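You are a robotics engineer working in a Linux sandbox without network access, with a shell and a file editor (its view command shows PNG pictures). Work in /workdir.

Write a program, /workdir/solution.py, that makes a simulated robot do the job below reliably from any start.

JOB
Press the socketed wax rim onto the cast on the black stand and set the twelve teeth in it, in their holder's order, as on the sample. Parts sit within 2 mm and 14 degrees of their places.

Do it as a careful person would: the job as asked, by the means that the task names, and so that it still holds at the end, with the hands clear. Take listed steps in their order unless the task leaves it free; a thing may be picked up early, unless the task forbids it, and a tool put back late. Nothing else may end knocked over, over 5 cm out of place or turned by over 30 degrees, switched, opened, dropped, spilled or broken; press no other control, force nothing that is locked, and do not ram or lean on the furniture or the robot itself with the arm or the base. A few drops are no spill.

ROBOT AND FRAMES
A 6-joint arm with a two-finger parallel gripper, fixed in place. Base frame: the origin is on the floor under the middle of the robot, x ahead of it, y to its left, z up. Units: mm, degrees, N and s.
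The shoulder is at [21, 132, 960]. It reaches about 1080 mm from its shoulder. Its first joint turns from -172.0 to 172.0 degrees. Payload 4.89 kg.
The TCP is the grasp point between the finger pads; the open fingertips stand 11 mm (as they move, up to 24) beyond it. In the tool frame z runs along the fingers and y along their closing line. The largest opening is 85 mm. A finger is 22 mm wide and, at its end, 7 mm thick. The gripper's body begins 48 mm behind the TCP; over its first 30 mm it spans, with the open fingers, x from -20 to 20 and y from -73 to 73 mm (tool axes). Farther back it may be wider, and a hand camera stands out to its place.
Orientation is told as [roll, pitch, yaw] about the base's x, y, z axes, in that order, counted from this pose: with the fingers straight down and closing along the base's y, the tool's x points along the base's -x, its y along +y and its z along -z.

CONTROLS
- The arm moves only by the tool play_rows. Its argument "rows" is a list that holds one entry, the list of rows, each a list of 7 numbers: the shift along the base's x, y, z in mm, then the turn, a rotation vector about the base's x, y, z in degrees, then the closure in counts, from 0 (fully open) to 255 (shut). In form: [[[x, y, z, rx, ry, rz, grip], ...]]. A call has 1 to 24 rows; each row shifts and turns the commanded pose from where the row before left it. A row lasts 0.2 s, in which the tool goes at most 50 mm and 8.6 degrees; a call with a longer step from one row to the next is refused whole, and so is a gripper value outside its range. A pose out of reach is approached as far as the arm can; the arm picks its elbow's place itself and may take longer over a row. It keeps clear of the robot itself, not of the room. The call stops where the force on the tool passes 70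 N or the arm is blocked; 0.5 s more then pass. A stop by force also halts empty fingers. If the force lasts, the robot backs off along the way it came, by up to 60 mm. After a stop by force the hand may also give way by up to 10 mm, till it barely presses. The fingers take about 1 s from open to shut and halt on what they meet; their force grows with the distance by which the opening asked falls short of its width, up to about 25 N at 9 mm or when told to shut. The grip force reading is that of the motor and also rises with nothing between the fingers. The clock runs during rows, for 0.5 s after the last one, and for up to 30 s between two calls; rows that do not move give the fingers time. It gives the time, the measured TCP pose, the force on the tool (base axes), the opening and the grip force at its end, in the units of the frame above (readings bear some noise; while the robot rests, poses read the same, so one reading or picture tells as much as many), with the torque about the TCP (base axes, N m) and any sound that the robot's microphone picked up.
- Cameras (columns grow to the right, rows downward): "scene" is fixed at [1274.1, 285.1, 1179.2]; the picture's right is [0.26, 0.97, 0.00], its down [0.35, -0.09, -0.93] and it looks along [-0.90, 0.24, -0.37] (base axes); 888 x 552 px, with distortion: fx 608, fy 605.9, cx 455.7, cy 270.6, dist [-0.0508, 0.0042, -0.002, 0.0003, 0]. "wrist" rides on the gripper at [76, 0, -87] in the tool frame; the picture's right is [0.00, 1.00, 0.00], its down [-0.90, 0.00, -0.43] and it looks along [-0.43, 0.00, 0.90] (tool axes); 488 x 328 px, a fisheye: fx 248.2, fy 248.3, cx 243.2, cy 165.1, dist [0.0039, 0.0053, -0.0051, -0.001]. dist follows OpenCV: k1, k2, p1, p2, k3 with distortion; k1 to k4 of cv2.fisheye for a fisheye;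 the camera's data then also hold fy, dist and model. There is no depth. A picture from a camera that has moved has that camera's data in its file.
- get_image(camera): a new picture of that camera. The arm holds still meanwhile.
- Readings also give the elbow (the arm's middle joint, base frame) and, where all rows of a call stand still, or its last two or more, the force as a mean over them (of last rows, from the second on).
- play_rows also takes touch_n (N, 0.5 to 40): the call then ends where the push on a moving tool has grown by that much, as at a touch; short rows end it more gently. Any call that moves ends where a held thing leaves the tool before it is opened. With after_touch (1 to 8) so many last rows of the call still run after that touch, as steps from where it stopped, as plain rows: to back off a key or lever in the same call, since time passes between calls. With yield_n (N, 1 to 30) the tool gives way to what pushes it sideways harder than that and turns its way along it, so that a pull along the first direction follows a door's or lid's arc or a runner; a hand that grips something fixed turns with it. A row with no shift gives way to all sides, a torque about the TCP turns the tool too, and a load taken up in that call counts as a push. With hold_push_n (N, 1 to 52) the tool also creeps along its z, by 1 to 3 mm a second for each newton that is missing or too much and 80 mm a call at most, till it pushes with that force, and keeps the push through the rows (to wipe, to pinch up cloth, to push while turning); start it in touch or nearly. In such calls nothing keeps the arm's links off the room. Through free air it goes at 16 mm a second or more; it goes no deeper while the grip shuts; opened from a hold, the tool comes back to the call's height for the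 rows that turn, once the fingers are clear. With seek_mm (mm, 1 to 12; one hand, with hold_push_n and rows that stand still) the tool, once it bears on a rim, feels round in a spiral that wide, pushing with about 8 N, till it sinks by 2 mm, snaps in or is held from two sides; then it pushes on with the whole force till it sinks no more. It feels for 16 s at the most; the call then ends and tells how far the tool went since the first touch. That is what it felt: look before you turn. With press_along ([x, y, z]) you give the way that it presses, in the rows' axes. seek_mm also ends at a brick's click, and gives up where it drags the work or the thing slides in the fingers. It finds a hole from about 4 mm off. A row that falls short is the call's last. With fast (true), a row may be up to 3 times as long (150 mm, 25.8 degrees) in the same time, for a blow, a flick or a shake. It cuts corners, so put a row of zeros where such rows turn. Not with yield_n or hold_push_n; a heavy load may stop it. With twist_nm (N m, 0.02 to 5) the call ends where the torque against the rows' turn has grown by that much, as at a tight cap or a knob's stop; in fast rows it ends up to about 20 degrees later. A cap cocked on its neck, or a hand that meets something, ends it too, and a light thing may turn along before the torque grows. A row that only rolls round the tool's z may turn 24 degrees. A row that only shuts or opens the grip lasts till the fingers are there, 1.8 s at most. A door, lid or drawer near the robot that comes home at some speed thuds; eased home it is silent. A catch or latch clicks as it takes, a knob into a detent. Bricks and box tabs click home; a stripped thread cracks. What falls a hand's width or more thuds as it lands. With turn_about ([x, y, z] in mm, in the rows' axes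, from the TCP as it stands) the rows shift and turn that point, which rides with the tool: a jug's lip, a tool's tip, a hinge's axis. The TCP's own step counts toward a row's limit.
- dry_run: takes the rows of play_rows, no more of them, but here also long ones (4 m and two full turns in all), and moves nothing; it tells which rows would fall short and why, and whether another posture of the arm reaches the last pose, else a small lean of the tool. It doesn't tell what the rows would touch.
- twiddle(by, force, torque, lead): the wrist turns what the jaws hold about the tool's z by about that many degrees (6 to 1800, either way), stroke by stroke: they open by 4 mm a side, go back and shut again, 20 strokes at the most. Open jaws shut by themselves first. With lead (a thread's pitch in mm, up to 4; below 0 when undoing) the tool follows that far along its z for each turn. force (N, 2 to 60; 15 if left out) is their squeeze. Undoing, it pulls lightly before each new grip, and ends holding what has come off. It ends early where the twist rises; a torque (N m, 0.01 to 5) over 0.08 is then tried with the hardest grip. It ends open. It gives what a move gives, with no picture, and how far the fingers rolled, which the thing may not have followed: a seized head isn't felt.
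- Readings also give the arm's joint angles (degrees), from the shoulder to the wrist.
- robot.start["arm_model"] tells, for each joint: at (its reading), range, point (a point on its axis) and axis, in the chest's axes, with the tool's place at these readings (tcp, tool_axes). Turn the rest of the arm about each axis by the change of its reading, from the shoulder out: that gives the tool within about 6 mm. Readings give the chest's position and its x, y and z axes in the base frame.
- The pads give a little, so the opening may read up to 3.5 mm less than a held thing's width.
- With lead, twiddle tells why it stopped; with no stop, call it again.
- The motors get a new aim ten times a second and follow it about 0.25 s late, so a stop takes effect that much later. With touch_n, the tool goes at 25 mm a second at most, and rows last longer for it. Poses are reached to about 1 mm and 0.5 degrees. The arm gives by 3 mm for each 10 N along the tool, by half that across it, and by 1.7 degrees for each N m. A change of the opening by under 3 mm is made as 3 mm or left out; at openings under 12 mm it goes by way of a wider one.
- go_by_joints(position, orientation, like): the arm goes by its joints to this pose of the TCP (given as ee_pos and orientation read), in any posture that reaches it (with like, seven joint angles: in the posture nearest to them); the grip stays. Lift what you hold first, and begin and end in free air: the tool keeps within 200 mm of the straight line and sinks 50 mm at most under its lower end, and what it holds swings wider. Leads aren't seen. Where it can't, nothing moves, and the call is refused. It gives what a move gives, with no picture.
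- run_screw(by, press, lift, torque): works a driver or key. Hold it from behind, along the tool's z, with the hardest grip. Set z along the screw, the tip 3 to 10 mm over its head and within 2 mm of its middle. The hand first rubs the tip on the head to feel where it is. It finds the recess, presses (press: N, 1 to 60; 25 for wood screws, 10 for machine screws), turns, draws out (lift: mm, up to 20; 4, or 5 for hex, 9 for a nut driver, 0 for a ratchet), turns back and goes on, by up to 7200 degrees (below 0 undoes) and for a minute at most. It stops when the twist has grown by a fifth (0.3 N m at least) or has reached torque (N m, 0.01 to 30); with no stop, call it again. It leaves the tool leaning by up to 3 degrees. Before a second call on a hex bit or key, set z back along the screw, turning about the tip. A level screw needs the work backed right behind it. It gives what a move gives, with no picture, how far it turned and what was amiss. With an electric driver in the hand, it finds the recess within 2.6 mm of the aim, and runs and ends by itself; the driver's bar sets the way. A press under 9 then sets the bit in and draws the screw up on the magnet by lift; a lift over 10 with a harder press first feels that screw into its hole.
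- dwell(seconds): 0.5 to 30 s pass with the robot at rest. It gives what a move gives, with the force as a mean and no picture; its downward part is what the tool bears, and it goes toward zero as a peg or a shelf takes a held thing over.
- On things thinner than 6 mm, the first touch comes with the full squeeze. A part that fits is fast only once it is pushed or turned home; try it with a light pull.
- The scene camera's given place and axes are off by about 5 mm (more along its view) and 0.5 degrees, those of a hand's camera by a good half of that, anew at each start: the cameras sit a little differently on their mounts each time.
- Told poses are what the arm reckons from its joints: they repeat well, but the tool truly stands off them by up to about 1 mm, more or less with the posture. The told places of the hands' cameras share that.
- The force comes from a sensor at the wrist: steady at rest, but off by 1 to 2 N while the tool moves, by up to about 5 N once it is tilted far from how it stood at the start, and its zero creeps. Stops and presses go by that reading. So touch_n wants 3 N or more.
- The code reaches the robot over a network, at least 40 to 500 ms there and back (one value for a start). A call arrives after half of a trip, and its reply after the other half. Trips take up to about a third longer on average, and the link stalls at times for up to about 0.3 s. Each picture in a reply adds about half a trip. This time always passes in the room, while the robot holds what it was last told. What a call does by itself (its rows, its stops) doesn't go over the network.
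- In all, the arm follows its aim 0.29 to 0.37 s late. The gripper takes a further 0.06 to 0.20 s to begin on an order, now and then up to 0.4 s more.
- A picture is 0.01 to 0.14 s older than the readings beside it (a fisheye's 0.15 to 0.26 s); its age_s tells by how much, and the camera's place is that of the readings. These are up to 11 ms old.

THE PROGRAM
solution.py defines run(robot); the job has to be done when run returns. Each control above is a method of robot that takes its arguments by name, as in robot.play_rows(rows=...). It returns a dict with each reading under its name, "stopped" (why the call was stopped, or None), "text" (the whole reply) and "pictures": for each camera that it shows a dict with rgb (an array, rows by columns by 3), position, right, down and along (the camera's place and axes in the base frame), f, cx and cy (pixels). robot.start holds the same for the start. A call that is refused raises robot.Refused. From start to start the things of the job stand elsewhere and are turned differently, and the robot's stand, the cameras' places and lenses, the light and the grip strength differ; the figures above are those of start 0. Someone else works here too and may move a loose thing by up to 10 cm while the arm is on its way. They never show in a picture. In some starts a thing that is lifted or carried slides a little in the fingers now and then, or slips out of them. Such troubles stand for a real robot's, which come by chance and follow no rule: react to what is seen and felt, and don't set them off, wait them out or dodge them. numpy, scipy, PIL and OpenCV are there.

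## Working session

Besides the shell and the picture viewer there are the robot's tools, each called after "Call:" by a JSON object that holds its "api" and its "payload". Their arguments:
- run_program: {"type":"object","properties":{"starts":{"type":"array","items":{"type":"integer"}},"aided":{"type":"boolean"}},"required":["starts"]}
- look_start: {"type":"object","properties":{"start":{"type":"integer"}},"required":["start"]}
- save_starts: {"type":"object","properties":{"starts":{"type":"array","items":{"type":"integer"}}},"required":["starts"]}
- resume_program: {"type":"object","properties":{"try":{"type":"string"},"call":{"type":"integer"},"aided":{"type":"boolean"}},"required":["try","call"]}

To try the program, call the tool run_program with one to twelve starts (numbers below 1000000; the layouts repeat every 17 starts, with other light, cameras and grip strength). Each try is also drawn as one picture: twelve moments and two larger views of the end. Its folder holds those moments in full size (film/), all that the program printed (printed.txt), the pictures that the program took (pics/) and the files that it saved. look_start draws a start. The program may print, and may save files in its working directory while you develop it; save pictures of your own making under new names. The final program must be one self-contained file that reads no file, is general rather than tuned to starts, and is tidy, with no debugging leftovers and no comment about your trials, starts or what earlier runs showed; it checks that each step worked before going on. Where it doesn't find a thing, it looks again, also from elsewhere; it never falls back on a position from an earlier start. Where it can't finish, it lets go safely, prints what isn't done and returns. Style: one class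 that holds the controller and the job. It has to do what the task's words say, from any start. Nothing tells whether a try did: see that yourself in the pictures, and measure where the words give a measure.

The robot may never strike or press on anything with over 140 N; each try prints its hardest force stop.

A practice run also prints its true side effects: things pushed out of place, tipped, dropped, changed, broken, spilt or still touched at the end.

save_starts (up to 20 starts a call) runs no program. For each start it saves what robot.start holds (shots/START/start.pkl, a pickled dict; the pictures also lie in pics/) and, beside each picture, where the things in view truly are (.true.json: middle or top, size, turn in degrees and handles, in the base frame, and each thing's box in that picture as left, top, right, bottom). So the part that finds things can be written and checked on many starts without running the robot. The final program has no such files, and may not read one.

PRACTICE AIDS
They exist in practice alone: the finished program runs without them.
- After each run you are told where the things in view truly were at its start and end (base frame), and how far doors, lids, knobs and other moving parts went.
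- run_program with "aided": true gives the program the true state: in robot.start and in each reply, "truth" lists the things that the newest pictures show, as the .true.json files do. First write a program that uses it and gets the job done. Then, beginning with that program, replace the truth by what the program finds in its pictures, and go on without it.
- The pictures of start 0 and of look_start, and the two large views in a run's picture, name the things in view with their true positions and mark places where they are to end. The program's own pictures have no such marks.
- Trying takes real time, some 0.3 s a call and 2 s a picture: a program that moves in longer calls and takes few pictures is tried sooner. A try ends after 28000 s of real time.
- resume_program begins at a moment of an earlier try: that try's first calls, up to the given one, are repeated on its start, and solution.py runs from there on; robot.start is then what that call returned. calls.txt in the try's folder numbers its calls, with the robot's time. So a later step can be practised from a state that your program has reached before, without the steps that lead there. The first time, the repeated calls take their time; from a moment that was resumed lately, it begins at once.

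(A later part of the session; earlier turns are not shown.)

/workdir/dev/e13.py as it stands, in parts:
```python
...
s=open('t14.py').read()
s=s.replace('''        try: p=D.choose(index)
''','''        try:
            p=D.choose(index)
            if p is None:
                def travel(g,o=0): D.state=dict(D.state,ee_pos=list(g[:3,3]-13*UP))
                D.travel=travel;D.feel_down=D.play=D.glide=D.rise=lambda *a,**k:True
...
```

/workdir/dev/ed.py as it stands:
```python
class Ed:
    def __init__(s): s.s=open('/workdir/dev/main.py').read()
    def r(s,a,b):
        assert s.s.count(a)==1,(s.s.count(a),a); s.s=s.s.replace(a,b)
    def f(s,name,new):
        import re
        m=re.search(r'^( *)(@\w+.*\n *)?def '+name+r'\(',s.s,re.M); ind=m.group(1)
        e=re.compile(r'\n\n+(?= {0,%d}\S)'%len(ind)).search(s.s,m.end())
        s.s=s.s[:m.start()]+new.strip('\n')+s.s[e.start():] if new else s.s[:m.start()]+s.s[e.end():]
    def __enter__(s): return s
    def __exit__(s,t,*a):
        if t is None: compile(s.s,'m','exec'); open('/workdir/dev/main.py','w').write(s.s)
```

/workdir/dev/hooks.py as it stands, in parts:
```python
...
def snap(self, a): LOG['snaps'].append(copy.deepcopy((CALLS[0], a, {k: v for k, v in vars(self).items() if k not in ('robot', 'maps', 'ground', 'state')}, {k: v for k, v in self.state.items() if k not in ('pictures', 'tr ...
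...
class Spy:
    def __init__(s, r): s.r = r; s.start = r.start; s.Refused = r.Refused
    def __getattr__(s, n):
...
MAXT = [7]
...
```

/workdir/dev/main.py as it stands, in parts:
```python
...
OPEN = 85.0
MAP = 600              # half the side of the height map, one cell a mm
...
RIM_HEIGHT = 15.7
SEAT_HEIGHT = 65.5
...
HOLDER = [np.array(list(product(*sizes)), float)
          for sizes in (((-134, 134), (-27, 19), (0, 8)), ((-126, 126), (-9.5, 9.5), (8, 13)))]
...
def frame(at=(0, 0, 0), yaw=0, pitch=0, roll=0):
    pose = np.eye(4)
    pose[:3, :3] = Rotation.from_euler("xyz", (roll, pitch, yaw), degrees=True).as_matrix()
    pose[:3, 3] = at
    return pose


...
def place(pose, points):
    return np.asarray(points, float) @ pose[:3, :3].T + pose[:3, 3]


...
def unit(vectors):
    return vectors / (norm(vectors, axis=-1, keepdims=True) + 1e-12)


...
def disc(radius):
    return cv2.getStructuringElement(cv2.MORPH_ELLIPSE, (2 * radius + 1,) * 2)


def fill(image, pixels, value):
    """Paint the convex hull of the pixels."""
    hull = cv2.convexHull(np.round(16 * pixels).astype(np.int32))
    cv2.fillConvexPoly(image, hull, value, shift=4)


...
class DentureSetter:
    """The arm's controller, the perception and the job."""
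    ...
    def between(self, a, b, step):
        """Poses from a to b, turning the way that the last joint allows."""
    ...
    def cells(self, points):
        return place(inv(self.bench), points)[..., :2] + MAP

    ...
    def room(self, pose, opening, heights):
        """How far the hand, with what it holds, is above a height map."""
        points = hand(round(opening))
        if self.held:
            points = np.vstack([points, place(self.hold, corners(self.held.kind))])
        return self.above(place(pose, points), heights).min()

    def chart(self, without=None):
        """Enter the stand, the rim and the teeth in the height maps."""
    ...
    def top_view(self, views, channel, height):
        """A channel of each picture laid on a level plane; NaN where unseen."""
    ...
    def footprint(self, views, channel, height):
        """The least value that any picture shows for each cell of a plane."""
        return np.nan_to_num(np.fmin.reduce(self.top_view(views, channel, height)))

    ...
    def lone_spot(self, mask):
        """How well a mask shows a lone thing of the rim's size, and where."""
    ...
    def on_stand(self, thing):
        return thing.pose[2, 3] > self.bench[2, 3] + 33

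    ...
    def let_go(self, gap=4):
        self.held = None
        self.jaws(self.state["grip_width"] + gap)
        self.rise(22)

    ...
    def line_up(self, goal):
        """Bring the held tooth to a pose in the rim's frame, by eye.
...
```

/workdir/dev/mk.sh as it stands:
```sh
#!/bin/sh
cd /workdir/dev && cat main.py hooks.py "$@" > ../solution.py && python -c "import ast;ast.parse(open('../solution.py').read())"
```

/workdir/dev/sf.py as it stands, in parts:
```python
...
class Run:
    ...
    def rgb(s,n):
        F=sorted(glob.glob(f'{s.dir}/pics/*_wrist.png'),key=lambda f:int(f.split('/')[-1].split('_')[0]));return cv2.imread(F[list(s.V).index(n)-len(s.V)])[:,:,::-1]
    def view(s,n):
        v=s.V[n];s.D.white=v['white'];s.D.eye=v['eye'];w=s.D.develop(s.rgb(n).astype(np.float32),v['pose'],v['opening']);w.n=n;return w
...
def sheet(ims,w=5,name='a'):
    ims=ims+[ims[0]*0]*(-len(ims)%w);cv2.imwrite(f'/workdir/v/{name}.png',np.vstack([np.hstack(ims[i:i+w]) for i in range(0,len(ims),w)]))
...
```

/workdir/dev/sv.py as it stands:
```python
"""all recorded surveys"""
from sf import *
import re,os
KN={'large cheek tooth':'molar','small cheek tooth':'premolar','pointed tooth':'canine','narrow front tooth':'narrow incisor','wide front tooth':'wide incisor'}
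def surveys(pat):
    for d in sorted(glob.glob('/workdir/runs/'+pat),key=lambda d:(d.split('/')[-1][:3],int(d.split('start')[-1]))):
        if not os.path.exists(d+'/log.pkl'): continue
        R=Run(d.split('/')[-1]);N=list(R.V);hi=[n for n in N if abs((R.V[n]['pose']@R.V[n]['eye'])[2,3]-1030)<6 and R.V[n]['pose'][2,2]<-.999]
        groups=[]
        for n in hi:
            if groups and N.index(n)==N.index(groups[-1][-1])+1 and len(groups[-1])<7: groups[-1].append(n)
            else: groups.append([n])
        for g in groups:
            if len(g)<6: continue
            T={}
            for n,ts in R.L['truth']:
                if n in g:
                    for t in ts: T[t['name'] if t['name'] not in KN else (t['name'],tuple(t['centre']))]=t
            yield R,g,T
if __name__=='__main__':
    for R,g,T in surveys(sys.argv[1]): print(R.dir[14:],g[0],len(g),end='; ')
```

```bash
cd /workdir/dev && cat > e14.py <<'E'
from ed import *
with Ed() as e:
    e.r("        self.held = self.hold = None\n","        self.held = self.hold = self.held_width = None\n")
    e.r("""        self.hold[1, 3] -= (inv(self.tool) @ goal)[1, 3]
""","""        self.hold[1, 3] -= (inv(self.tool) @ goal)[1, 3]
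        self.held_width = self.state["grip_width"]
""")
    e.r("""        A tooth that will not go in may have slid, and is put down for a new grip.
""","""        A tooth that has turned in the fingers, or will not go in, is put
        down for a new grip.
""")
    e.r("""            self.line_up(hover @ frame((along, 0, 0)))
""","""            self.line_up(hover @ frame((along, 0, 0)))
            if abs(self.state["grip_width"] - self.held_width) > 0.25:
                break
""")
    e.r("""        options = []
        for (risk, heights), gap in product(zip((3, 1, 0), self.maps), (7, 4)):
            lift = max(0, 0.3 - self.room(pose, widths[3] + gap, heights))
""","""        shut = self.room(pose, widths[3], self.maps[0])
        sinks = not standing and not self.on_stand(tooth)
        options = []
        for (risk, heights), gap in product(zip((3, 1, 0), self.maps), (7, 4)):
            lift = max(0, 0.3 - min(shut, self.room(pose, widths[3] + gap, heights)))
""")
    e.r("low=not standing and lift > 0","low=sinks and lift > 0")
E
python e14.py; cat > mkres.py <<'E'
"""mkres.py run call index -> x4.py that restores the program's state"""
from sv import *
import base64,zlib
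R=Run(sys.argv[1]);s=[s for s in R.L['snaps'] if s[0]==int(sys.argv[2])][0];d=dict(s[2],ground=R.L['ground'].astype(np.float32))
open('x4.py','w').write(f'''
import base64, zlib
def find_bench(self):
    vars(self).update(pickle.loads(zlib.decompress(base64.b64decode({base64.b64encode(zlib.compress(pickle.dumps(d)))!r})))); self.chart()
DentureSetter.find_bench = find_bench
DentureSetter.seat_rim = lambda self: None
_set = DentureSetter.set_tooth
DentureSetter.set_tooth = lambda self, i: None if i in self.seated or i > {sys.argv[3]} else _set(self, i)
''')
E
python mkres.py 026_start30 912 11 && ./mk.sh x4.py && echo ok
```

```text
ok
```

Call:
{"api": "resume_program", "payload": {"try": "026_start30", "call": 912, "aided": true}}

```text
start 30: the program ran to its end; ended at 1943 s after 75 calls; force stops 0; side effects: none; picture: runs/028_start30/film.png
truly, at the start (base frame, mm): cast stand middle [636.0, 235.0, 809.0], turned -7.0 degrees; large cheek tooth middle [474.0, 442.0, 787.0], turned 143.0 degrees; socketed wax rim middle [529.0, 376.0, 788.0], turned 44.0 degrees; sample denture middle [746.0, 152.0, 803.0], turned -49.0 degrees
truly, at the end (base frame, mm): cast stand middle [636.0, 235.0, 809.0], turned -7.0 degrees; large cheek tooth middle [615.0, 250.0, 847.0], turned -88.0 degrees; small cheek tooth middle [617.0, 234.0, 847.0], turned -76.0 degrees; small cheek tooth middle [615.0, 241.0, 847.0], turned 97.0 degrees; pointed tooth middle [619.0, 226.0, 849.0], turned 111.0 degrees; narrow front tooth middle [623.0, 219.0, 848.0], turned 125.0 degrees; wide front tooth middle [629.0, 213.0, 848.0], turned 148.0 degrees; wide front tooth middle [639.0, 212.0, 848.0], turned 17.0 degrees; narrow front tooth middle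 [645.0, 216.0, 848.0], turned 41.0 degrees; pointed tooth middle [651.0, 222.0, 849.0], turned 56.0 degrees; small cheek tooth middle [655.0, 229.0, 847.0], turned -118.0 degrees; small cheek tooth middle [658.0, 236.0, 847.0], turned -112.0 degrees; large cheek tooth middle [661.0, 245.0, 847.0], turned 73.0 degrees; socketed wax rim middle [636.0, 233.0, 838.0], turned -7.0 degrees; tooth holder middle [721.0, 340.0, 786.0], turned -45.0 degrees; sample denture middle [746.0, 152.0, 803.0], turned -49.0 degrees
truly, parts that move: curing box door turns from 0 (shut) to 115 (open) degrees: 0 at the start, 0 to 0 on the way, 0 at the end; top drawer slides from 0 (shut) to 320 (open) mm: 0 at the start, 0 to 0 on the way, 0 at the end; tooth box lid turns from 0 (shut) to 170 (open) degrees: -0 at the start, -0 to -0 on the way, -0 at the end; rag wheel turns from 0 (shut) to 360 (open) degrees: 0 at the start, 0 to 0 on the way, 0 at the end; middle drawer slides from 0 (shut) to 320 (open) mm: 0 at the start, 0 to 0 on the way, 0 at the end; tooth box lid turns from 0 (shut) to 170 (open) degrees: -0 at the start, -0 to -0 on the way, -0 at the end; tooth box lid turns from 0 (shut) to 170 (open) degrees: -0 at the start, -0 to -0 on the way, -0 at the end; tooth box lid turns from 0 (shut) to 170 (open) degrees: -0 at the start, -0 to -0 on the way, -0 at the end
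The rim and all teeth are set.
calls 75 clock 1943.4 cpu 2
```

```bash
cd /workdir/dev && grep -l "rim slipped" ../runs/*/printed.txt; echo "runs with any slip: $(grep -l slipped ../runs/*/printed.txt | wc -l), slips: $(cat ../runs/*/printed.txt | grep -c slipped)"; cat ../runs/02[1-6]*/printed.txt | grep Trouble | grep -E 'rim|cast' | sort | uniq -c; python - <<'E'
import pickle,glob
L=pickle.load(open('/workdir/runs/026_start36/log.pkl','rb'))
for t in L['truth'][-1][1]:
    if 'tooth' in t['name']: print({k:v for k,v in t.items() if k not in('box','centre','box_px')})
E
python -m pyflakes main.py 2>&1 | head; awk 'length>100' main.py | wc -l; awk 'length>99 {print NR": "length}' main.py | tr '\n' ' '
```

```text
../runs/019_start0/printed.txt
../runs/021_start4/printed.txt
runs with any slip: 18, slips: 49
      3 Trouble: the cast could not be measured.
      1 Trouble: the rim slipped out of the fingers.
{'name': 'large cheek tooth', 'size': [10.0, 11.0, 13.0], 'yaw': -70.0, 'tilt': 0, 'foot_top_z': [841.0, 854.0]}
{'name': 'small cheek tooth', 'size': [7.0, 9.0, 14.0], 'yaw': -81.0, 'tilt': 0, 'foot_top_z': [841.0, 854.0]}
{'name': 'small cheek tooth', 'size': [7.0, 9.0, 14.0], 'yaw': -76.0, 'tilt': 0, 'foot_top_z': [841.0, 854.0]}
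{'name': 'pointed tooth', 'size': [8.0, 8.0, 16.0], 'yaw': -29.0, 'tilt': 0, 'foot_top_z': [841.0, 857.0]}
{'name': 'narrow front tooth', 'size': [7.0, 6.0, 14.0], 'yaw': -17.0, 'tilt': 0, 'foot_top_z': [841.0, 855.0]}
{'name': 'wide front tooth', 'size': [9.0, 6.0, 16.0], 'yaw': 54.0, 'tilt': 0, 'foot_top_z': [841.0, 856.0]}
{'name': 'wide front tooth', 'size': [9.0, 6.0, 16.0], 'yaw': 6.0, 'tilt': 0, 'foot_top_z': [841.0, 856.0]}
{'name': 'narrow front tooth', 'size': [7.0, 6.0, 14.0], 'yaw': 78.0, 'tilt': 0, 'foot_top_z': [841.0, 855.0]}
{'name': 'pointed tooth', 'size': [8.0, 8.0, 16.0], 'yaw': -88.0, 'tilt': 0, 'foot_top_z': [841.0, 857.0]}
{'name': 'small cheek tooth', 'size': [7.0, 9.0, 14.0], 'yaw': -38.0, 'tilt': 0, 'foot_top_z': [841.0, 854.0]}
{'name': 'small cheek tooth', 'size': [7.0, 9.0, 14.0], 'yaw': -44.0, 'tilt': 0, 'foot_top_z': [841.0, 854.0]}
{'name': 'large cheek tooth', 'size': [10.0, 11.0, 13.0], 'yaw': -50.0, 'tilt': 0, 'foot_top_z': [841.0, 854.0]}
{'name': 'tooth holder', 'size': [268.0, 46.0, 13.0], 'yaw': -45.0, 'tilt': 0, 'foot_top_z': [780.0, 793.0]}
python3.13: No module named pyflakes
4
461: 100 758: 104 777: 100 1150: 101 1358: 101 1363: 105 1483: 100 
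```

```bash
cd /workdir/dev && cat > x5.py <<'E'
MAXT[0] = 5
_travel = DentureSetter.travel; N = [0]
def travel(self, goal, opening=OPEN):
    if self.held is not None and self.held is self.rim:
        N[0] += 1
        which, share = {536: (1, 0.6), 480: (1, 1.0), 485: (2, 0.45), 626: (2, 0.8)}[min((536, 480, 485, 626), key=lambda x: abs(x - self.cast.pose[0, 3]) + 50 * (x == 485 and self.cast.pose[1, 3] < 450) + 50 * (x == 480 and self.cast.pose[1, 3] > 450))]
        if N[0] == which:
            P_ = self.between(self.tool, goal, 3); _travel(self, P_[int(share * (len(P_) - 1))]); self.let_go(14)
            raise RuntimeError("PRACTICE release of the rim")
    return _travel(self, goal, opening)
DentureSetter.travel = travel
DentureSetter.set_tooth = lambda self, i: None
E
./mk.sh x5.py
```

```text
(no output)
```

Call:
{"api": "run_program", "payload": {"starts": [1,12,15,2], "aided": true}}

```text
start 1: the program ran to its end; ended at 338 s after 203 calls; force stops 0; side effects: none; picture: runs/029_start1/film.png
truly, at the start (base frame, mm): cast stand middle [536.0, 386.0, 809.0], turned 53.0 degrees; large cheek tooth middle [556.0, 544.0, 795.0], turned 2.0 degrees; small cheek tooth middle [539.0, 485.0, 787.0], turned -60.0 degrees; small cheek tooth middle [377.0, 514.0, 787.0], turned 16.0 degrees; pointed tooth middle [403.0, 548.0, 788.0], turned -131.0 degrees; wide front tooth middle [708.0, 367.0, 783.0], turned -104.0 degrees; wide front tooth middle [440.0, 640.0, 788.0], turned -118.0 degrees; pointed tooth middle [439.0, 429.0, 788.0], turned 147.0 degrees; small cheek tooth middle [533.0, 520.0, 787.0], turned 137.0 degrees; small cheek tooth middle [563.0, 463.0, 787.0], turned 119.0 degrees; large cheek tooth middle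 [752.0, 408.0, 787.0], turned 26.0 degrees; socketed wax rim middle [466.0, 507.0, 788.0], turned 128.0 degrees; tall snuffing thimble middle [559.0, 686.0, 797.0], turned -45.0 degrees; hot rim plate middle [533.0, 768.0, 789.0], turned -42.0 degrees; tooth holder middle [615.0, 516.0, 786.0], turned -45.0 degrees
truly, at the end (base frame, mm): cast stand middle [536.0, 386.0, 809.0], turned 53.0 degrees; large cheek tooth middle [556.0, 544.0, 795.0], turned 2.0 degrees; small cheek tooth middle [530.0, 491.0, 783.0], turned -14.0 degrees; small cheek tooth middle [377.0, 514.0, 787.0], turned 16.0 degrees; pointed tooth middle [403.0, 548.0, 788.0], turned -131.0 degrees; narrow front tooth middle [500.0, 438.0, 783.0], turned 75.0 degrees; wide front tooth middle [708.0, 367.0, 783.0], turned -104.0 degrees; wide front tooth middle [440.0, 640.0, 788.0], turned -118.0 degrees; narrow front tooth middle [512.0, 474.0, 787.0], turned -74.0 degrees; pointed tooth middle [439.0, 429.0, 788.0], turned 147.0 degrees; small cheek tooth middle [533.0, 520.0, 787.0], turned 137.0 degrees; small cheek tooth middle [585.0, 477.0, 783.0], turned -44.0 degrees; large cheek tooth middle [752.0, 408.0, 787.0], turned 26.0 degrees; socketed wax rim middle [579.0, 478.0, 791.0], turned -168.0 degrees; tooth holder middle [615.0, 516.0, 786.0], turned -45.0 degrees; sponge middle [675.0, 605.0, 796.0]
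truly, parts that move: kitchen scale tare button slides from 0 (shut) to 2 (open) mm: -0 at the start, -0 to -0 on the way, -0 at the end
Trouble: PRACTICE release of the rim.
Trouble: the rim could not be measured.
Trouble: the rim could not be measured.
Trouble: the rim could not be measured.
Trouble: the rim could not be measured.
Trouble: the rim could not be measured.
Traceback (most recent call last):
  File "solution.py", line 1699, in run
    try: D.run()
         ~~~~~^^
  File "solution.py", line 1621, in run
    if self.attempt(self.seat_rim):
       ~~~~~~~~~~~~^^^^^^^^^^^^^^^
  File "solution.py", line 1585, in attempt
    self.take_stock(shift)
    ~~~~~~~~~~~~~~~^^^^^^^
  File "solution.py", line 1708, in take_stock
    if self.nstock > MAXT[0] + 1 or CALLS[0] > 1500: raise KeyError('dev abort')
                                                     ^^^^^^^^^^^^^^^^^^^^^^^^^^^
KeyError: 'dev abort'
calls 203 clock 337.3 cpu 35

start 12: the program ran to its end; ended at 206 s after 120 calls; force stops 0; side effects: none; picture: runs/029_start12/film.png
truly, at the start (base frame, mm): cast stand middle [480.0, 408.0, 809.0], turned -42.0 degrees; large cheek tooth middle [340.0, 460.0, 787.0], turned 122.0 degrees; small cheek tooth middle [412.0, 375.0, 787.0], turned -155.0 degrees; small cheek tooth middle [360.0, 534.0, 787.0], turned 157.0 degrees; pointed tooth middle [388.0, 655.0, 788.0], turned 153.0 degrees; narrow front tooth middle [530.0, 373.0, 783.0], turned -118.0 degrees; wide front tooth middle [319.0, 488.0, 788.0], turned -21.0 degrees; wide front tooth middle [377.0, 606.0, 788.0], turned -105.0 degrees; narrow front tooth middle [343.0, 586.0, 787.0], turned -175.0 degrees; pointed tooth middle [459.0, 652.0, 788.0],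 turned 57.0 degrees; small cheek tooth middle [479.0, 311.0, 787.0], turned -94.0 degrees; small cheek tooth middle [566.0, 428.0, 787.0], turned 118.0 degrees; large cheek tooth middle [453.0, 517.0, 787.0], turned 75.0 degrees; socketed wax rim middle [395.0, 484.0, 788.0], turned -47.0 degrees
truly, at the end (base frame, mm): cast stand middle [480.0, 408.0, 809.0], turned -42.0 degrees; large cheek tooth middle [340.0, 460.0, 787.0], turned 122.0 degrees; small cheek tooth middle [412.0, 375.0, 787.0], turned -155.0 degrees; small cheek tooth middle [360.0, 534.0, 787.0], turned 157.0 degrees; pointed tooth middle [388.0, 655.0, 788.0], turned 153.0 degrees; narrow front tooth middle [530.0, 373.0, 783.0], turned -118.0 degrees; wide front tooth middle [319.0, 488.0, 788.0], turned -21.0 degrees; wide front tooth middle [377.0, 606.0, 788.0], turned -105.0 degrees; narrow front tooth middle [343.0, 586.0, 787.0], turned -175.0 degrees; pointed tooth middle [459.0, 652.0, 788.0], turned 57.0 degrees; small cheek tooth middle [479.0, 311.0, 787.0], turned -94.0 degrees; small cheek tooth middle [574.0, 437.0, 784.0], turned 141.0 degrees; large cheek tooth middle [454.0, 610.0, 787.0], turned 73.0 degrees; socketed wax rim middle [553.0, 434.0, 791.0], turned 6.0 degrees; sponge middle [640.0, 569.0, 796.0]; tooth holder middle [580.0, 481.0, 786.0], turned -45.0 degrees
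truly, parts that move: kitchen scale tare button slides from 0 (shut) to 2 (open) mm: -0 at the start, -0 to -0 on the way, -0 at the end
Trouble: PRACTICE release of the rim.
Trouble: the wax rim was not found.
Trouble: the wax rim was not found.
Trouble: the wax rim was not found.
Trouble: the wax rim was not found.
Trouble: the wax rim was not found.
Traceback (most recent call last):
  File "solution.py", line 1699, in run
    try: D.run()
         ~~~~~^^
  File "solution.py", line 1621, in run
    if self.attempt(self.seat_rim):
       ~~~~~~~~~~~~^^^^^^^^^^^^^^^
  File "solution.py", line 1585, in attempt
    self.take_stock(shift)
    ~~~~~~~~~~~~~~~^^^^^^^
  File "solution.py", line 1708, in take_stock
    if self.nstock > MAXT[0] + 1 or CALLS[0] > 1500: raise KeyError('dev abort')
                                                     ^^^^^^^^^^^^^^^^^^^^^^^^^^^
KeyError: 'dev abort'
calls 120 clock 205.3 cpu 12

start 15: the program ran to its end; ended at 393 s after 217 calls; force stops 0; side effects: none; picture: runs/029_start15/film.png
truly, at the start (base frame, mm): cast stand middle [485.0, 494.0, 809.0], turned 43.0 degrees; large cheek tooth middle [532.0, 346.0, 787.0], turned -142.0 degrees; small cheek tooth middle [495.0, 707.0, 787.0], turned 113.0 degrees; small cheek tooth middle [517.0, 419.0, 787.0], turned 128.0 degrees; pointed tooth middle [499.0, 388.0, 788.0], turned -116.0 degrees; narrow front tooth middle [737.0, 341.0, 783.0], turned 68.0 degrees; wide front tooth middle [786.0, 393.0, 788.0], turned -61.0 degrees; wide front tooth middle [533.0, 438.0, 788.0], turned -113.0 degrees; narrow front tooth middle [723.0, 387.0, 787.0], turned 162.0 degrees; pointed tooth middle [441.0, 596.0, 788.0], turned 68.0 degrees; small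 cheek tooth middle [441.0, 656.0, 787.0], turned -94.0 degrees; small cheek tooth middle [587.0, 413.0, 787.0], turned 56.0 degrees; large cheek tooth middle [564.0, 469.0, 787.0], turned -135.0 degrees; socketed wax rim middle [347.0, 579.0, 788.0], turned 179.0 degrees; tooth holder middle [615.0, 516.0, 786.0], turned -45.0 degrees; tall snuffing thimble middle [559.0, 686.0, 797.0], turned -45.0 degrees
truly, at the end (base frame, mm): cast stand middle [485.0, 494.0, 809.0], turned 43.0 degrees; large cheek tooth middle [532.0, 346.0, 787.0], turned -142.0 degrees; small cheek tooth middle [542.0, 381.0, 783.0], turned -96.0 degrees; pointed tooth middle [499.0, 388.0, 788.0], turned -116.0 degrees; narrow front tooth middle [737.0, 341.0, 783.0], turned 68.0 degrees; wide front tooth middle [786.0, 393.0, 788.0], turned -61.0 degrees; wide front tooth middle [545.0, 431.0, 783.0], turned -96.0 degrees; narrow front tooth middle [723.0, 387.0, 787.0], turned 162.0 degrees; small cheek tooth middle [587.0, 413.0, 787.0], turned 56.0 degrees; large cheek tooth middle [564.0, 469.0, 787.0], turned -135.0 degrees; socketed wax rim middle [542.0, 396.0, 788.0], turned 39.0 degrees; tooth holder middle [615.0, 516.0, 786.0], turned -45.0 degrees; sample denture middle [640.0, 329.0, 803.0], turned -49.0 degrees; sponge middle [675.0, 605.0, 796.0]; top drawer middle [595.0, 503.0, 612.0], slid to 0.0 (shut 0.0, open 320.0); tall snuffing thimble middle [559.0, 686.0, 797.0], turned -45.0 degrees
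truly, parts that move: kitchen scale tare button slides from 0 (shut) to 2 (open) mm: -0 at the start, -0 to -0 on the way, -0 at the end; top drawer slides from 0 (shut) to 320 (open) mm: 0 at the start, 0 to 0 on the way, 0 at the end
Trouble: PRACTICE release of the rim.
Trouble: the rim could not be measured.
Trouble: the rim could not be measured.
Trouble: the rim could not be measured.
Trouble: the rim could not be measured.
Trouble: the rim could not be measured.
Traceback (most recent call last):
  File "solution.py", line 1699, in run
    try: D.run()
         ~~~~~^^
  File "solution.py", line 1621, in run
    if self.attempt(self.seat_rim):
       ~~~~~~~~~~~~^^^^^^^^^^^^^^^
  File "solution.py", line 1585, in attempt
    self.take_stock(shift)
    ~~~~~~~~~~~~~~~^^^^^^^
  File "solution.py", line 1708, in take_stock
    if self.nstock > MAXT[0] + 1 or CALLS[0] > 1500: raise KeyError('dev abort')
                                                     ^^^^^^^^^^^^^^^^^^^^^^^^^^^
KeyError: 'dev abort'
calls 217 clock 392.9 cpu 35

start 2: the program ran to its end; ended at 292 s after 169 calls; force stops 0; side effects: none; picture: runs/029_start2/film.png
truly, at the start (base frame, mm): cast stand middle [626.0, 423.0, 809.0], turned -148.0 degrees; large cheek tooth middle [746.0, 387.0, 787.0], turned 8.0 degrees; small cheek tooth middle [632.0, 560.0, 787.0], turned -170.0 degrees; small cheek tooth middle [784.0, 309.0, 787.0], turned -76.0 degrees; pointed tooth middle [945.0, 298.0, 788.0], turned 124.0 degrees; narrow front tooth middle [580.0, 367.0, 783.0], turned 69.0 degrees; wide front tooth middle [719.0, 303.0, 788.0], turned 130.0 degrees; wide front tooth middle [664.0, 345.0, 788.0], turned 165.0 degrees; narrow front tooth middle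 [766.0, 360.0, 787.0], turned 97.0 degrees; pointed tooth middle [688.0, 299.0, 788.0], turned 41.0 degrees; small cheek tooth middle [666.0, 556.0, 787.0], turned -110.0 degrees; small cheek tooth middle [733.0, 257.0, 787.0], turned -150.0 degrees; large cheek tooth middle [698.0, 365.0, 787.0], turned 10.0 degrees; socketed wax rim middle [558.0, 544.0, 788.0], turned 127.0 degrees
truly, at the end (base frame, mm): cast stand middle [626.0, 423.0, 809.0], turned -148.0 degrees; large cheek tooth middle [746.0, 387.0, 787.0], turned 8.0 degrees; small cheek tooth middle [632.0, 560.0, 787.0], turned -170.0 degrees; small cheek tooth middle [784.0, 309.0, 787.0], turned -76.0 degrees; pointed tooth middle [945.0, 298.0, 788.0], turned 124.0 degrees; narrow front tooth middle [580.0, 367.0, 783.0], turned 69.0 degrees; wide front tooth middle [719.0, 303.0, 788.0], turned 130.0 degrees; wide front tooth middle [664.0, 345.0, 788.0], turned 165.0 degrees; narrow front tooth middle [766.0, 360.0, 787.0], turned 97.0 degrees; pointed tooth middle [688.0, 299.0, 788.0], turned 41.0 degrees; small cheek tooth middle [666.0, 556.0, 787.0], turned -110.0 degrees; small cheek tooth middle [733.0, 257.0, 787.0], turned -150.0 degrees; large cheek tooth middle [698.0, 365.0, 787.0], turned 10.0 degrees; socketed wax rim middle [625.0, 425.0, 838.0], turned -148.0 degrees; tooth holder middle [792.0, 410.0, 786.0], turned -45.0 degrees; sample denture middle [817.0, 223.0, 803.0], turned -49.0 degrees
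truly, parts that move: kitchen scale tare button slides from 0 (shut) to 2 (open) mm: -0 at the start, -0 to -0 on the way, -0 at the end
Trouble: PRACTICE release of the rim.
Trouble: the rim had to be taken off the stand.
Not done: tooth 16, tooth 15, tooth 14, tooth 13, tooth 12, tooth 11, tooth 21, tooth 22, tooth 23, tooth 24, tooth 25, tooth 26
calls 169 clock 291.7 cpu 23
```

```bash
cd /workdir/dev && cat > t20.py <<'E'
from sv import *
ims=[]
for name in ('029_start1','029_start12','029_start15','021_start4','019_start0'):
    R=Run(name);seq=[]
    for n,ts in R.L['truth']:
        for x in ts:
            if x['name']=='socketed wax rim':
                k=(tuple(x['centre']),x['tilt'])
                if not seq or seq[-1][1]!=k: seq.append((n,k))
    print(name,seq[:6])
    if name[:3]=='029':
        c=np.array(seq[-1][1][0]);N=[n for n in R.V if n>=seq[-1][0]]
        def sc(n):
            cam=R.V[n]['pose']@R.V[n]['eye'];d=c-cam[:3,3];return norm(d)+600*(1-unit(d)@cam[:3,2])
        n=min(N,key=sc);ims.append(R.rgb(n)[:,:,::-1])
sheet(ims,3)
E
python t20.py; grep -B6 'rim slipped' ../runs/021_start4/trace.txt | head -8 | cut -c1-170
```

```text
029_start1 [(2, ((466.0, 507.0, 788.0), 0)), (44, ((468.0, 508.0, 808.0), 0)), (50, ((579.0, 478.0, 791.0), 171))]
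029_start12 [(2, ((395.0, 484.0, 788.0), 0)), (46, ((394.0, 483.0, 807.0), 0)), (52, ((553.0, 434.0, 791.0), 8))]
029_start15 [(2, ((347.0, 579.0, 788.0), 0)), (46, ((346.0, 580.0, 807.0), 0)), (49, ((524.0, 431.0, 872.0), 1)), (54, ((542.0, 396.0, 788.0), 180))]
021_start4 [(2, ((408.0, 644.0, 788.0), 0)), (44, ((408.0, 643.0, 807.0), 0)), (47, ((480.0, 612.0, 788.0), 0)), (87, ((479.0, 612.0, 808.0), 0)), (90, ((629.0, 567.0, 874.0), 1)), (93, ((597.0, 504.0, 858.0), 1))]
019_start0 [(2, ((543.0, 550.0, 788.0), 0)), (43, ((542.0, 549.0, 807.0), 0)), (46, ((541.0, 548.0, 788.0), 0)), (85, ((540.0, 548.0, 808.0), 0)), (88, ((539.0, 553.0, 788.0), 0)), (127, ((537.0, 553.0, 808.0), 0))]
  38     fit#2 <rim [410.15 645.62 795.52] yaw -48.8 tilt 0.1> (v38) misfit 0.10 d [-0.16 -0.41 -0.01] [-0.   0.   0.1] 
  40    feel_down 2.04
  41     -> False
  42      ~   [432.4, 634.5, 815.3] F [0.0, -0.2, -0.1] w 12.0 20.5
  44    fit#3 <rim [409.54 645.   814.98] yaw -47.6 tilt 0.3> (v44) misfit 0.09 d [-0.37 -0.61 -0.25] [-0.2  0.   1.2] 
  45     ~ stopped in row 9: the held thing left the tool; the commande  [577.7, 574.5, 904.6] F [-0.3, -0.1, -0.9] w 8.3 0.0
  45   !! the rim slipped out of the fingers
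  45  !! the rim slipped out of the fingers
```

View /workdir/v/a.png

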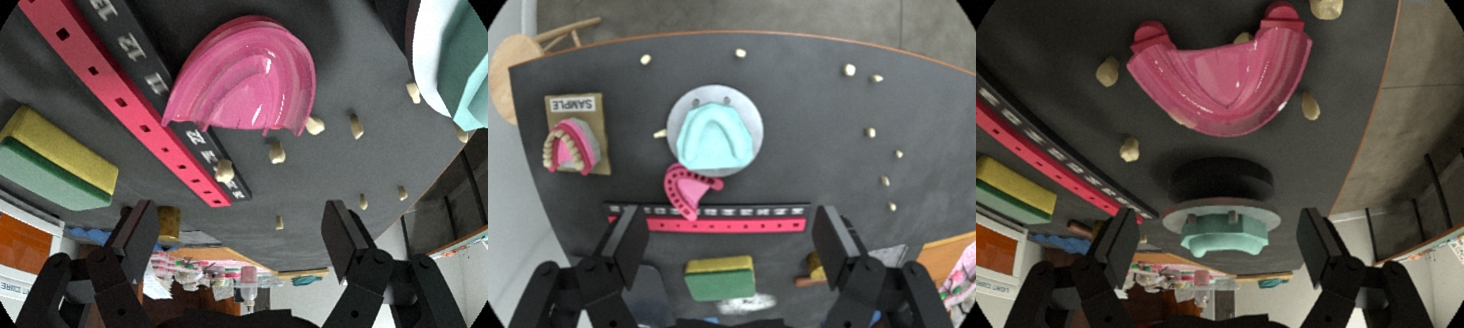

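```bash
cd /workdir/dev && cat t8.py | head -30; cat > t21.py <<'E'
from sv import *
def scores(D,V,mode):
    out=[]
    for height in (RIM_HEIGHT,SEAT_HEIGHT):
        pink=(D.top_view(V,"red",height-5)>0.25).sum(0)>1;pink=cv2.dilate(pink.astype(np.uint8),disc(4))
        m=(pink*(D.footprint(V,"warm",height-5)>0.12)).astype(np.uint8)
        if mode and height<20: fill(m,D.cells(place(D.holder,HOLDER[1]*(1.03,1.3,1))),0)
        s,p=D.lone_spot(m);out.append((s,p,m))
    return out
seen=set();ims=[]
for R,g,T in surveys(sys.argv[1]):
    D=R.D;c=np.array(T['socketed wax rim']['centre']);key=(R.dir,tuple(c))
    if key in seen: continue
    seen.add(key);R.snap(-1);V=[R.view(n) for n in g];D.held=None
    S=scores(D,V,0)+scores(D,V,1)[:1]
    print(R.dir[14:],g[0],c[2],[(round(s,2),round(norm(p[:2,3]-c[:2]))) for s,p,m in S])
    if '029_start12' in R.dir and g[0]>30: ims=[cv2.cvtColor(m[MAP-240:MAP+100,MAP-250:MAP+250][::-1]*255,cv2.COLOR_GRAY2BGR) for s,p,m in S]
if ims: sheet(ims,3)
E
python t21.py '029*'; python t21.py '026*' | awk '{$1="";print}' | tr '\n' ';'
```

```text
from sv import *
import warnings;warnings.simplefilter('ignore')
S=[]
o=DentureSetter.lone_spot
def ls(s,*m): r=o(s,*m);S.append(round(r[0],2));return r
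DentureSetter.lone_spot=ls
for R,g,T in surveys(sys.argv[1]):
    if '016' in R.dir and g[0] not in (4,475,856,1463,704): continue
    D=R.D;V=[R.view(n) for n in g];D.cast=D.rim=None;D.seated={};D.loose=[];S.clear()
    if 'start10' not in R.dir: D.eye=R.L['views'][-1]['eye']
    D.white=np.median([v.white for v in V],axis=0)
    try:
        D.map_ground(V);D.rim=D.spot_rim(V);tr=T['socketed wax rim'];tc=T['cast stand']
        out=f"rim {norm(D.rim.pose[:2,3]-tr['centre'][:2]):.0f} dz {D.rim.pose[2,3]-tr['foot_top_z'][1]:.0f}"
        if tr['centre'][2]<800: D.cast=D.spot_cast(V);out+=f" cast {norm(D.cast.pose[:2,3]-tc['centre'][:2]):.0f}"
        else: D.cast=SimpleNamespace(kind='cast',pose=moved(D.rim.pose,-65.5*UP))
        D.map_ground(V)
        teeth=[t for k,t in T.items() if isinstance(k,tuple) and t['centre'][2]<830]
        miss=[t['centre'] for t in teeth if not any(norm(D.middle(x)-t['centre'])<6 for x in D.loose)]
        false=[i for i,x in enumerate(D.loose) if D.middle(x)[2]<830 and not any(norm(D.middle(x)-t['centre'])<6 for t in teeth)]
        out+=f" sample {(D.ground==48).sum()}"
    except RuntimeError as e: out=str(e)
    print(R.dir[14:],g[0],out,S,flush=True)
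029_start1 4 788.0 [(0.37, 3), (0.09, 31), (0.37, 3)]
029_start1 50 791.0 [(0.29, 5), (0.09, 78), (0.34, 2)]
029_start2 4 788.0 [(0.33, 2), (0.07, 52), (0.33, 2)]
029_start2 51 842.0 [(0.17, 266), (0.36, 2), (0.14, 214)]
029_start2 90 788.0 [(0.36, 3), (0.16, 171), (0.36, 3)]
029_start12 4 788.0 [(0.36, 1), (0.12, 311), (0.36, 1)]
029_start12 52 791.0 [(0.2, 4), (0.09, 212), (0.35, 9)]
029_start15 4 788.0 [(0.36, 6), (0.08, 254), (0.36, 6)]
029_start15 54 788.0 [(0.38, 1), (0.18, 462), (0.38, 1)]
 4 788.0 [(0.35, 6), (0.08, 210), (0.35, 6)]; 294 838.0 [(0.17, 177), (0.35, 2), (0.15, 275)]; 4 788.0 [(0.36, 6), (0.1, 194), (0.36, 6)]; 270 838.0 [(0.17, 166), (0.3, 1), (0.11, 306)]; 4 788.0 [(0.35, 5), (0.08, 225), (0.35, 5)]; 4 788.0 [(0.36, 4), (0.09, 248), (0.36, 4)]; 4 788.0 [(0.35, 6), (0.12, 185), (0.35, 6)]; 468 838.0 [(0.17, 209), (0.35, 1), (0.13, 303)]; 4 788.0 [(0.35, 4), (0.16, 322), (0.35, 4)]; 4 788.0 [(0.38, 1), (0.09, 204), (0.38, 1)]; 4 788.0 [(0.3, 3), (0.13, 41), (0.3, 3)]; 4 788.0 [(0.34, 4), (0.09, 204), (0.34, 4)]; 4 788.0 [(0.36, 6), (0.18, 268), (0.36, 6)]; 4 788.0 [(0.35, 6), (0.14, 165), (0.35, 6)]; 4 788.0 [(0.38, 1), (0.2, 292), (0.38, 1)]; 210 838.0 [(0.18, 172), (0.32, 1), (0.13, 304)];
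```

```bash
cd /workdir/dev && python - <<'E'
from ed import *
with Ed() as e:
    e.r('''            score, pose = self.lone_spot(pink * (self.footprint(views, "warm", height - 5) > 0.12))
''','''            fill(pink, self.cells(place(self.holder, HOLDER[1] * (1.03, 1.3, 1))), 0)
            score, pose = self.lone_spot(pink * (self.footprint(views, "warm", height - 5) > 0.12))
''')
E
grep -n take_stock ../runs/029_start12/trace.txt | head -2; N=$(grep take_stock ../runs/029_start12/trace.txt | sed -n 2p | awk '{print $1}'); python mkres.py 029_start12 $N 11 && sed -i '/seat_rim = lambda/d' x4.py && ./mk.sh x4.py && echo $N
```

```text
2:   2 take_stock 0
20:  50 take_stock 0
50
```

Call:
{"api": "resume_program", "payload": {"try": "029_start12", "call": 50, "aided": true}}

```text
start 12: the program crashed; ended at 99 s after 0 calls; force stops 0; side effects: none; picture: runs/030_start12/film.png
truly, at the start (base frame, mm): cast stand middle [480.0, 408.0, 809.0], turned -42.0 degrees; large cheek tooth middle [340.0, 460.0, 787.0], turned 122.0 degrees; small cheek tooth middle [412.0, 375.0, 787.0], turned -155.0 degrees; small cheek tooth middle [360.0, 534.0, 787.0], turned 157.0 degrees; pointed tooth middle [388.0, 655.0, 788.0], turned 153.0 degrees; narrow front tooth middle [530.0, 373.0, 783.0], turned -118.0 degrees; wide front tooth middle [319.0, 488.0, 788.0], turned -21.0 degrees; wide front tooth middle [377.0, 606.0, 788.0], turned -105.0 degrees; narrow front tooth middle [343.0, 586.0, 787.0], turned -175.0 degrees; pointed tooth middle [459.0, 652.0, 788.0], turned 57.0 degrees; small cheek tooth middle [479.0, 311.0, 787.0], turned -94.0 degrees; small cheek tooth middle [566.0, 428.0, 787.0], turned 118.0 degrees; large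 cheek tooth middle [453.0, 517.0, 787.0], turned 75.0 degrees; socketed wax rim middle [395.0, 484.0, 788.0], turned -47.0 degrees
truly, at the end (base frame, mm): cast stand middle [480.0, 408.0, 809.0], turned -42.0 degrees; large cheek tooth middle [340.0, 460.0, 787.0], turned 122.0 degrees; small cheek tooth middle [412.0, 375.0, 787.0], turned -155.0 degrees; small cheek tooth middle [360.0, 534.0, 787.0], turned 157.0 degrees; pointed tooth middle [388.0, 655.0, 788.0], turned 153.0 degrees; narrow front tooth middle [530.0, 373.0, 783.0], turned -118.0 degrees; wide front tooth middle [319.0, 488.0, 788.0], turned -21.0 degrees; wide front tooth middle [377.0, 606.0, 788.0], turned -105.0 degrees; narrow front tooth middle [343.0, 586.0, 787.0], turned -175.0 degrees; pointed tooth middle [459.0, 652.0, 788.0], turned 57.0 degrees; small cheek tooth middle [479.0, 311.0, 787.0], turned -94.0 degrees; small cheek tooth middle [574.0, 437.0, 784.0], turned 141.0 degrees; large cheek tooth middle [454.0, 610.0, 787.0], turned 73.0 degrees; socketed wax rim middle [553.0, 434.0, 791.0], turned 6.0 degrees; tooth holder middle [580.0, 481.0, 786.0], turned -45.0 degrees; sample denture middle [605.0, 293.0, 803.0], turned -49.0 degrees
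Traceback (most recent call last):
  File "solution.py", line 1699, in run
    D = DentureSetter(Spy(robot)); t0 = time.process_time()
  File "solution.py", line 331, in __init__
    picture = self.state["pictures"]["wrist"]
              ~~~~~~~~~~~~~~~~~~~~~~^^^^^^^^^
KeyError: 'wrist'
```

```bash
cd /workdir/dev && sed -i "s/    def __init__(s, r): s.r = r; s.start = r.start; s.Refused = r.Refused/    def __init__(s, r): s.r = r; s.start = r.start if 'wrist' in r.start['pictures'] else dict(r.start, pictures=r.get_image(camera='wrist')['pictures']); s.Refused = r.Refused/" hooks.py && ./mk.sh x4.py && grep -c "pictures=r.get_image" ../solution.py
```

```text
1
```

Call:
{"api": "resume_program", "payload": {"try": "029_start12", "call": 50, "aided": true}}

```text
start 12: the program ran to its end; ended at 1499 s after 659 calls; force stops 0; side effects: none; picture: runs/031_start12/film.png
truly, at the start (base frame, mm): cast stand middle [480.0, 408.0, 809.0], turned -42.0 degrees; large cheek tooth middle [340.0, 460.0, 787.0], turned 122.0 degrees; small cheek tooth middle [412.0, 375.0, 787.0], turned -155.0 degrees; small cheek tooth middle [360.0, 534.0, 787.0], turned 157.0 degrees; pointed tooth middle [388.0, 655.0, 788.0], turned 153.0 degrees; narrow front tooth middle [530.0, 373.0, 783.0], turned -118.0 degrees; wide front tooth middle [319.0, 488.0, 788.0], turned -21.0 degrees; wide front tooth middle [377.0, 606.0, 788.0], turned -105.0 degrees; narrow front tooth middle [343.0, 586.0, 787.0], turned -175.0 degrees; pointed tooth middle [459.0, 652.0, 788.0], turned 57.0 degrees; small cheek tooth middle [479.0, 311.0, 787.0], turned -94.0 degrees; small cheek tooth middle [566.0, 428.0, 787.0], turned 118.0 degrees; large cheek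 tooth middle [453.0, 517.0, 787.0], turned 75.0 degrees; socketed wax rim middle [395.0, 484.0, 788.0], turned -47.0 degrees
truly, at the end (base frame, mm): cast stand middle [480.0, 408.0, 809.0], turned -42.0 degrees; large cheek tooth middle [472.0, 434.0, 847.0], turned 56.0 degrees; small cheek tooth middle [464.0, 419.0, 847.0], turned -114.0 degrees; small cheek tooth middle [498.0, 396.0, 847.0], turned -152.0 degrees; pointed tooth middle [484.0, 390.0, 849.0], turned 16.0 degrees; narrow front tooth middle [460.0, 404.0, 848.0], turned 86.0 degrees; wide front tooth middle [461.0, 396.0, 848.0], turned -69.0 degrees; wide front tooth middle [468.0, 389.0, 848.0], turned -20.0 degrees; narrow front tooth middle [476.0, 388.0, 848.0], turned 3.0 degrees; pointed tooth middle [461.0, 412.0, 849.0], turned 75.0 degrees; small cheek tooth middle [491.0, 393.0, 847.0], turned -155.0 degrees; small cheek tooth middle [468.0, 426.0, 847.0], turned -118.0 degrees; large cheek tooth middle [506.0, 401.0, 847.0], turned 36.0 degrees; socketed wax rim middle [478.0, 407.0, 838.0], turned -44.0 degrees; tooth holder middle [580.0, 481.0, 786.0], turned -45.0 degrees; sample denture middle [605.0, 293.0, 803.0], turned -49.0 degrees
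truly, parts that move: kitchen scale tare button slides from 0 (shut) to 2 (open) mm: -0 at the start, -0 to -0 on the way, -0 at the end; curing box door turns from 0 (shut) to 115 (open) degrees: 0 at the start, 0 to 0 on the way, 0 at the end; top drawer slides from 0 (shut) to 320 (open) mm: 0 at the start, 0 to 0 on the way, 0 at the end
Trouble: the narrow incisor is not where it was.
The rim and all teeth are set.
calls 658 clock 1498.5 cpu 35
```

```bash
cd /workdir/dev && awk 'length>99 {print NR": "$0}' main.py; python - <<'E'
import ast,re
src=open('main.py').read();t=ast.parse(src)
names=[n.name for n in ast.walk(t) if isinstance(n,ast.FunctionDef)]+[x.id for n in t.body if isinstance(n,ast.Assign) for x in n.targets]+[a.asname or a.name for n in t.body if isinstance(n,(ast.Import,ast.ImportFrom)) for a in n.names]+list(set(re.findall(r'self\.(\w+)',src)))
print('single use:',[n for n in set(names) if len(re.findall(r'\b'+n+r'\b',src))<2])
for f in ast.walk(t):
    if isinstance(f,ast.FunctionDef):
        st={n.id for n in ast.walk(f) if isinstance(n,ast.Name) and isinstance(n.ctx,ast.Store)}|{a.arg for a in f.args.args};ld={n.id for n in ast.walk(f) if isinstance(n,ast.Name) and isinstance(n.ctx,ast.Load)}
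        if st-ld-{'_'}: print(f.name,st-ld-{'_'})
print('no doc:',[f.name for f in ast.walk(t) if isinstance(f,ast.FunctionDef) and not ast.get_docstring(f) and f.end_lineno-f.lineno>4])
E
sed -n '/def attempt/,$p' main.py
```

```text
461:             if not bulge or all(self.reaches(pose) and self.cells(pose[:3, 3])[1] > MAP + FRONT + 45
758:         return [patch for patch in patches(cv2.morphologyEx(mask, cv2.MORPH_OPEN, disc(10)), 400, 15000)
777:                 block = 3 * block + 33 * cv2.erode(block, disc(5)) + 12 * cv2.erode(block, disc(11))
1151:             if self.fit(thing, [view], (1, 0.3, 1, 1.2, 4, 0.5), 8, axes) > min(0.35, unmoved - 0.2):
1359:             grasp = self.grasp(tooth, heading(tooth.pose[:3, 2]) + side, -11 * np.sign(slant), slant)
1364:                 near, wide = (self.room(pose, grasp.widths[1] + 6, heights) for heights in self.maps[1:])
1484:             spot = place(self.bench, (x + dx, max(-45, y + np.sqrt(max(0, 85 ** 2 - dx ** 2))), 25))
single use: ['__init__']
no doc: ['__init__', 'reaches', 'develop', 'project', 'look_at', 'distinct', 'put_aside', 'seat_rim', 'set_tooth', 'run']
    def attempt(self, step, *arguments):
        """Run a step; after a mishap take stock and try it again."""
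        for shift in (0, 0, 30, -25, 15, -15, 0, 30, -25):
            try:
                if not self.sure:
                    self.take_stock(shift)
                    self.sure = True
                if self.held:
                    self.put_aside()
                step(*arguments)
                return True
            except (RuntimeError, self.robot.Refused) as trouble:
                print(f"Trouble: {trouble}.")
                self.sure = False
        return False

    def review(self):
        """Take a last look from above: where a tooth is gone, the wax shows."""
        self.chart()
        view = self.look_at(place(self.rim.pose, 12 * UP), [], OVERHEAD)
        for index, seat in list(self.seated.items()):
            pixel = self.project(view, place(self.rim.pose @ seat, 9 * UP))
            if sample(view.red, pixel[None, None])[0, 0] > 0.3:
                del self.seated[index]

    def withdraw(self):
        """Put down whatever is still held, and raise the hand clear of the work."""
        if self.held:
            with suppress(RuntimeError):
                self.put_aside()
        if self.held:
            with suppress(RuntimeError):
                self.feel_down(self.held.pose[2, 3] - self.bench[2, 3], 3)
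                self.let_go()
        self.chart()
        spot = place(self.bench, (0, -150, 0))
        self.travel(self.aim(spot, heading(self.bench[:3, 1]), 0, 90, 280))

    def run(self):
        try:
            self.find_bench()
            if self.attempt(self.seat_rim):
                for index in range(len(SOCKETS)):
                    self.attempt(self.set_tooth, index)
                self.attempt(self.review)
            self.withdraw()
        except (RuntimeError, self.robot.Refused) as trouble:
            print(f"Gave up: {trouble}.")
        missing = [] if self.rim_fast else ["the rim"]
        missing += [f"tooth {n}" for i, n in enumerate(NUMBERS) if i not in self.seated]
        print("Not done: " + ", ".join(missing) if missing else "The rim and all teeth are set.")


def run(robot):
    DentureSetter(robot).run()
```

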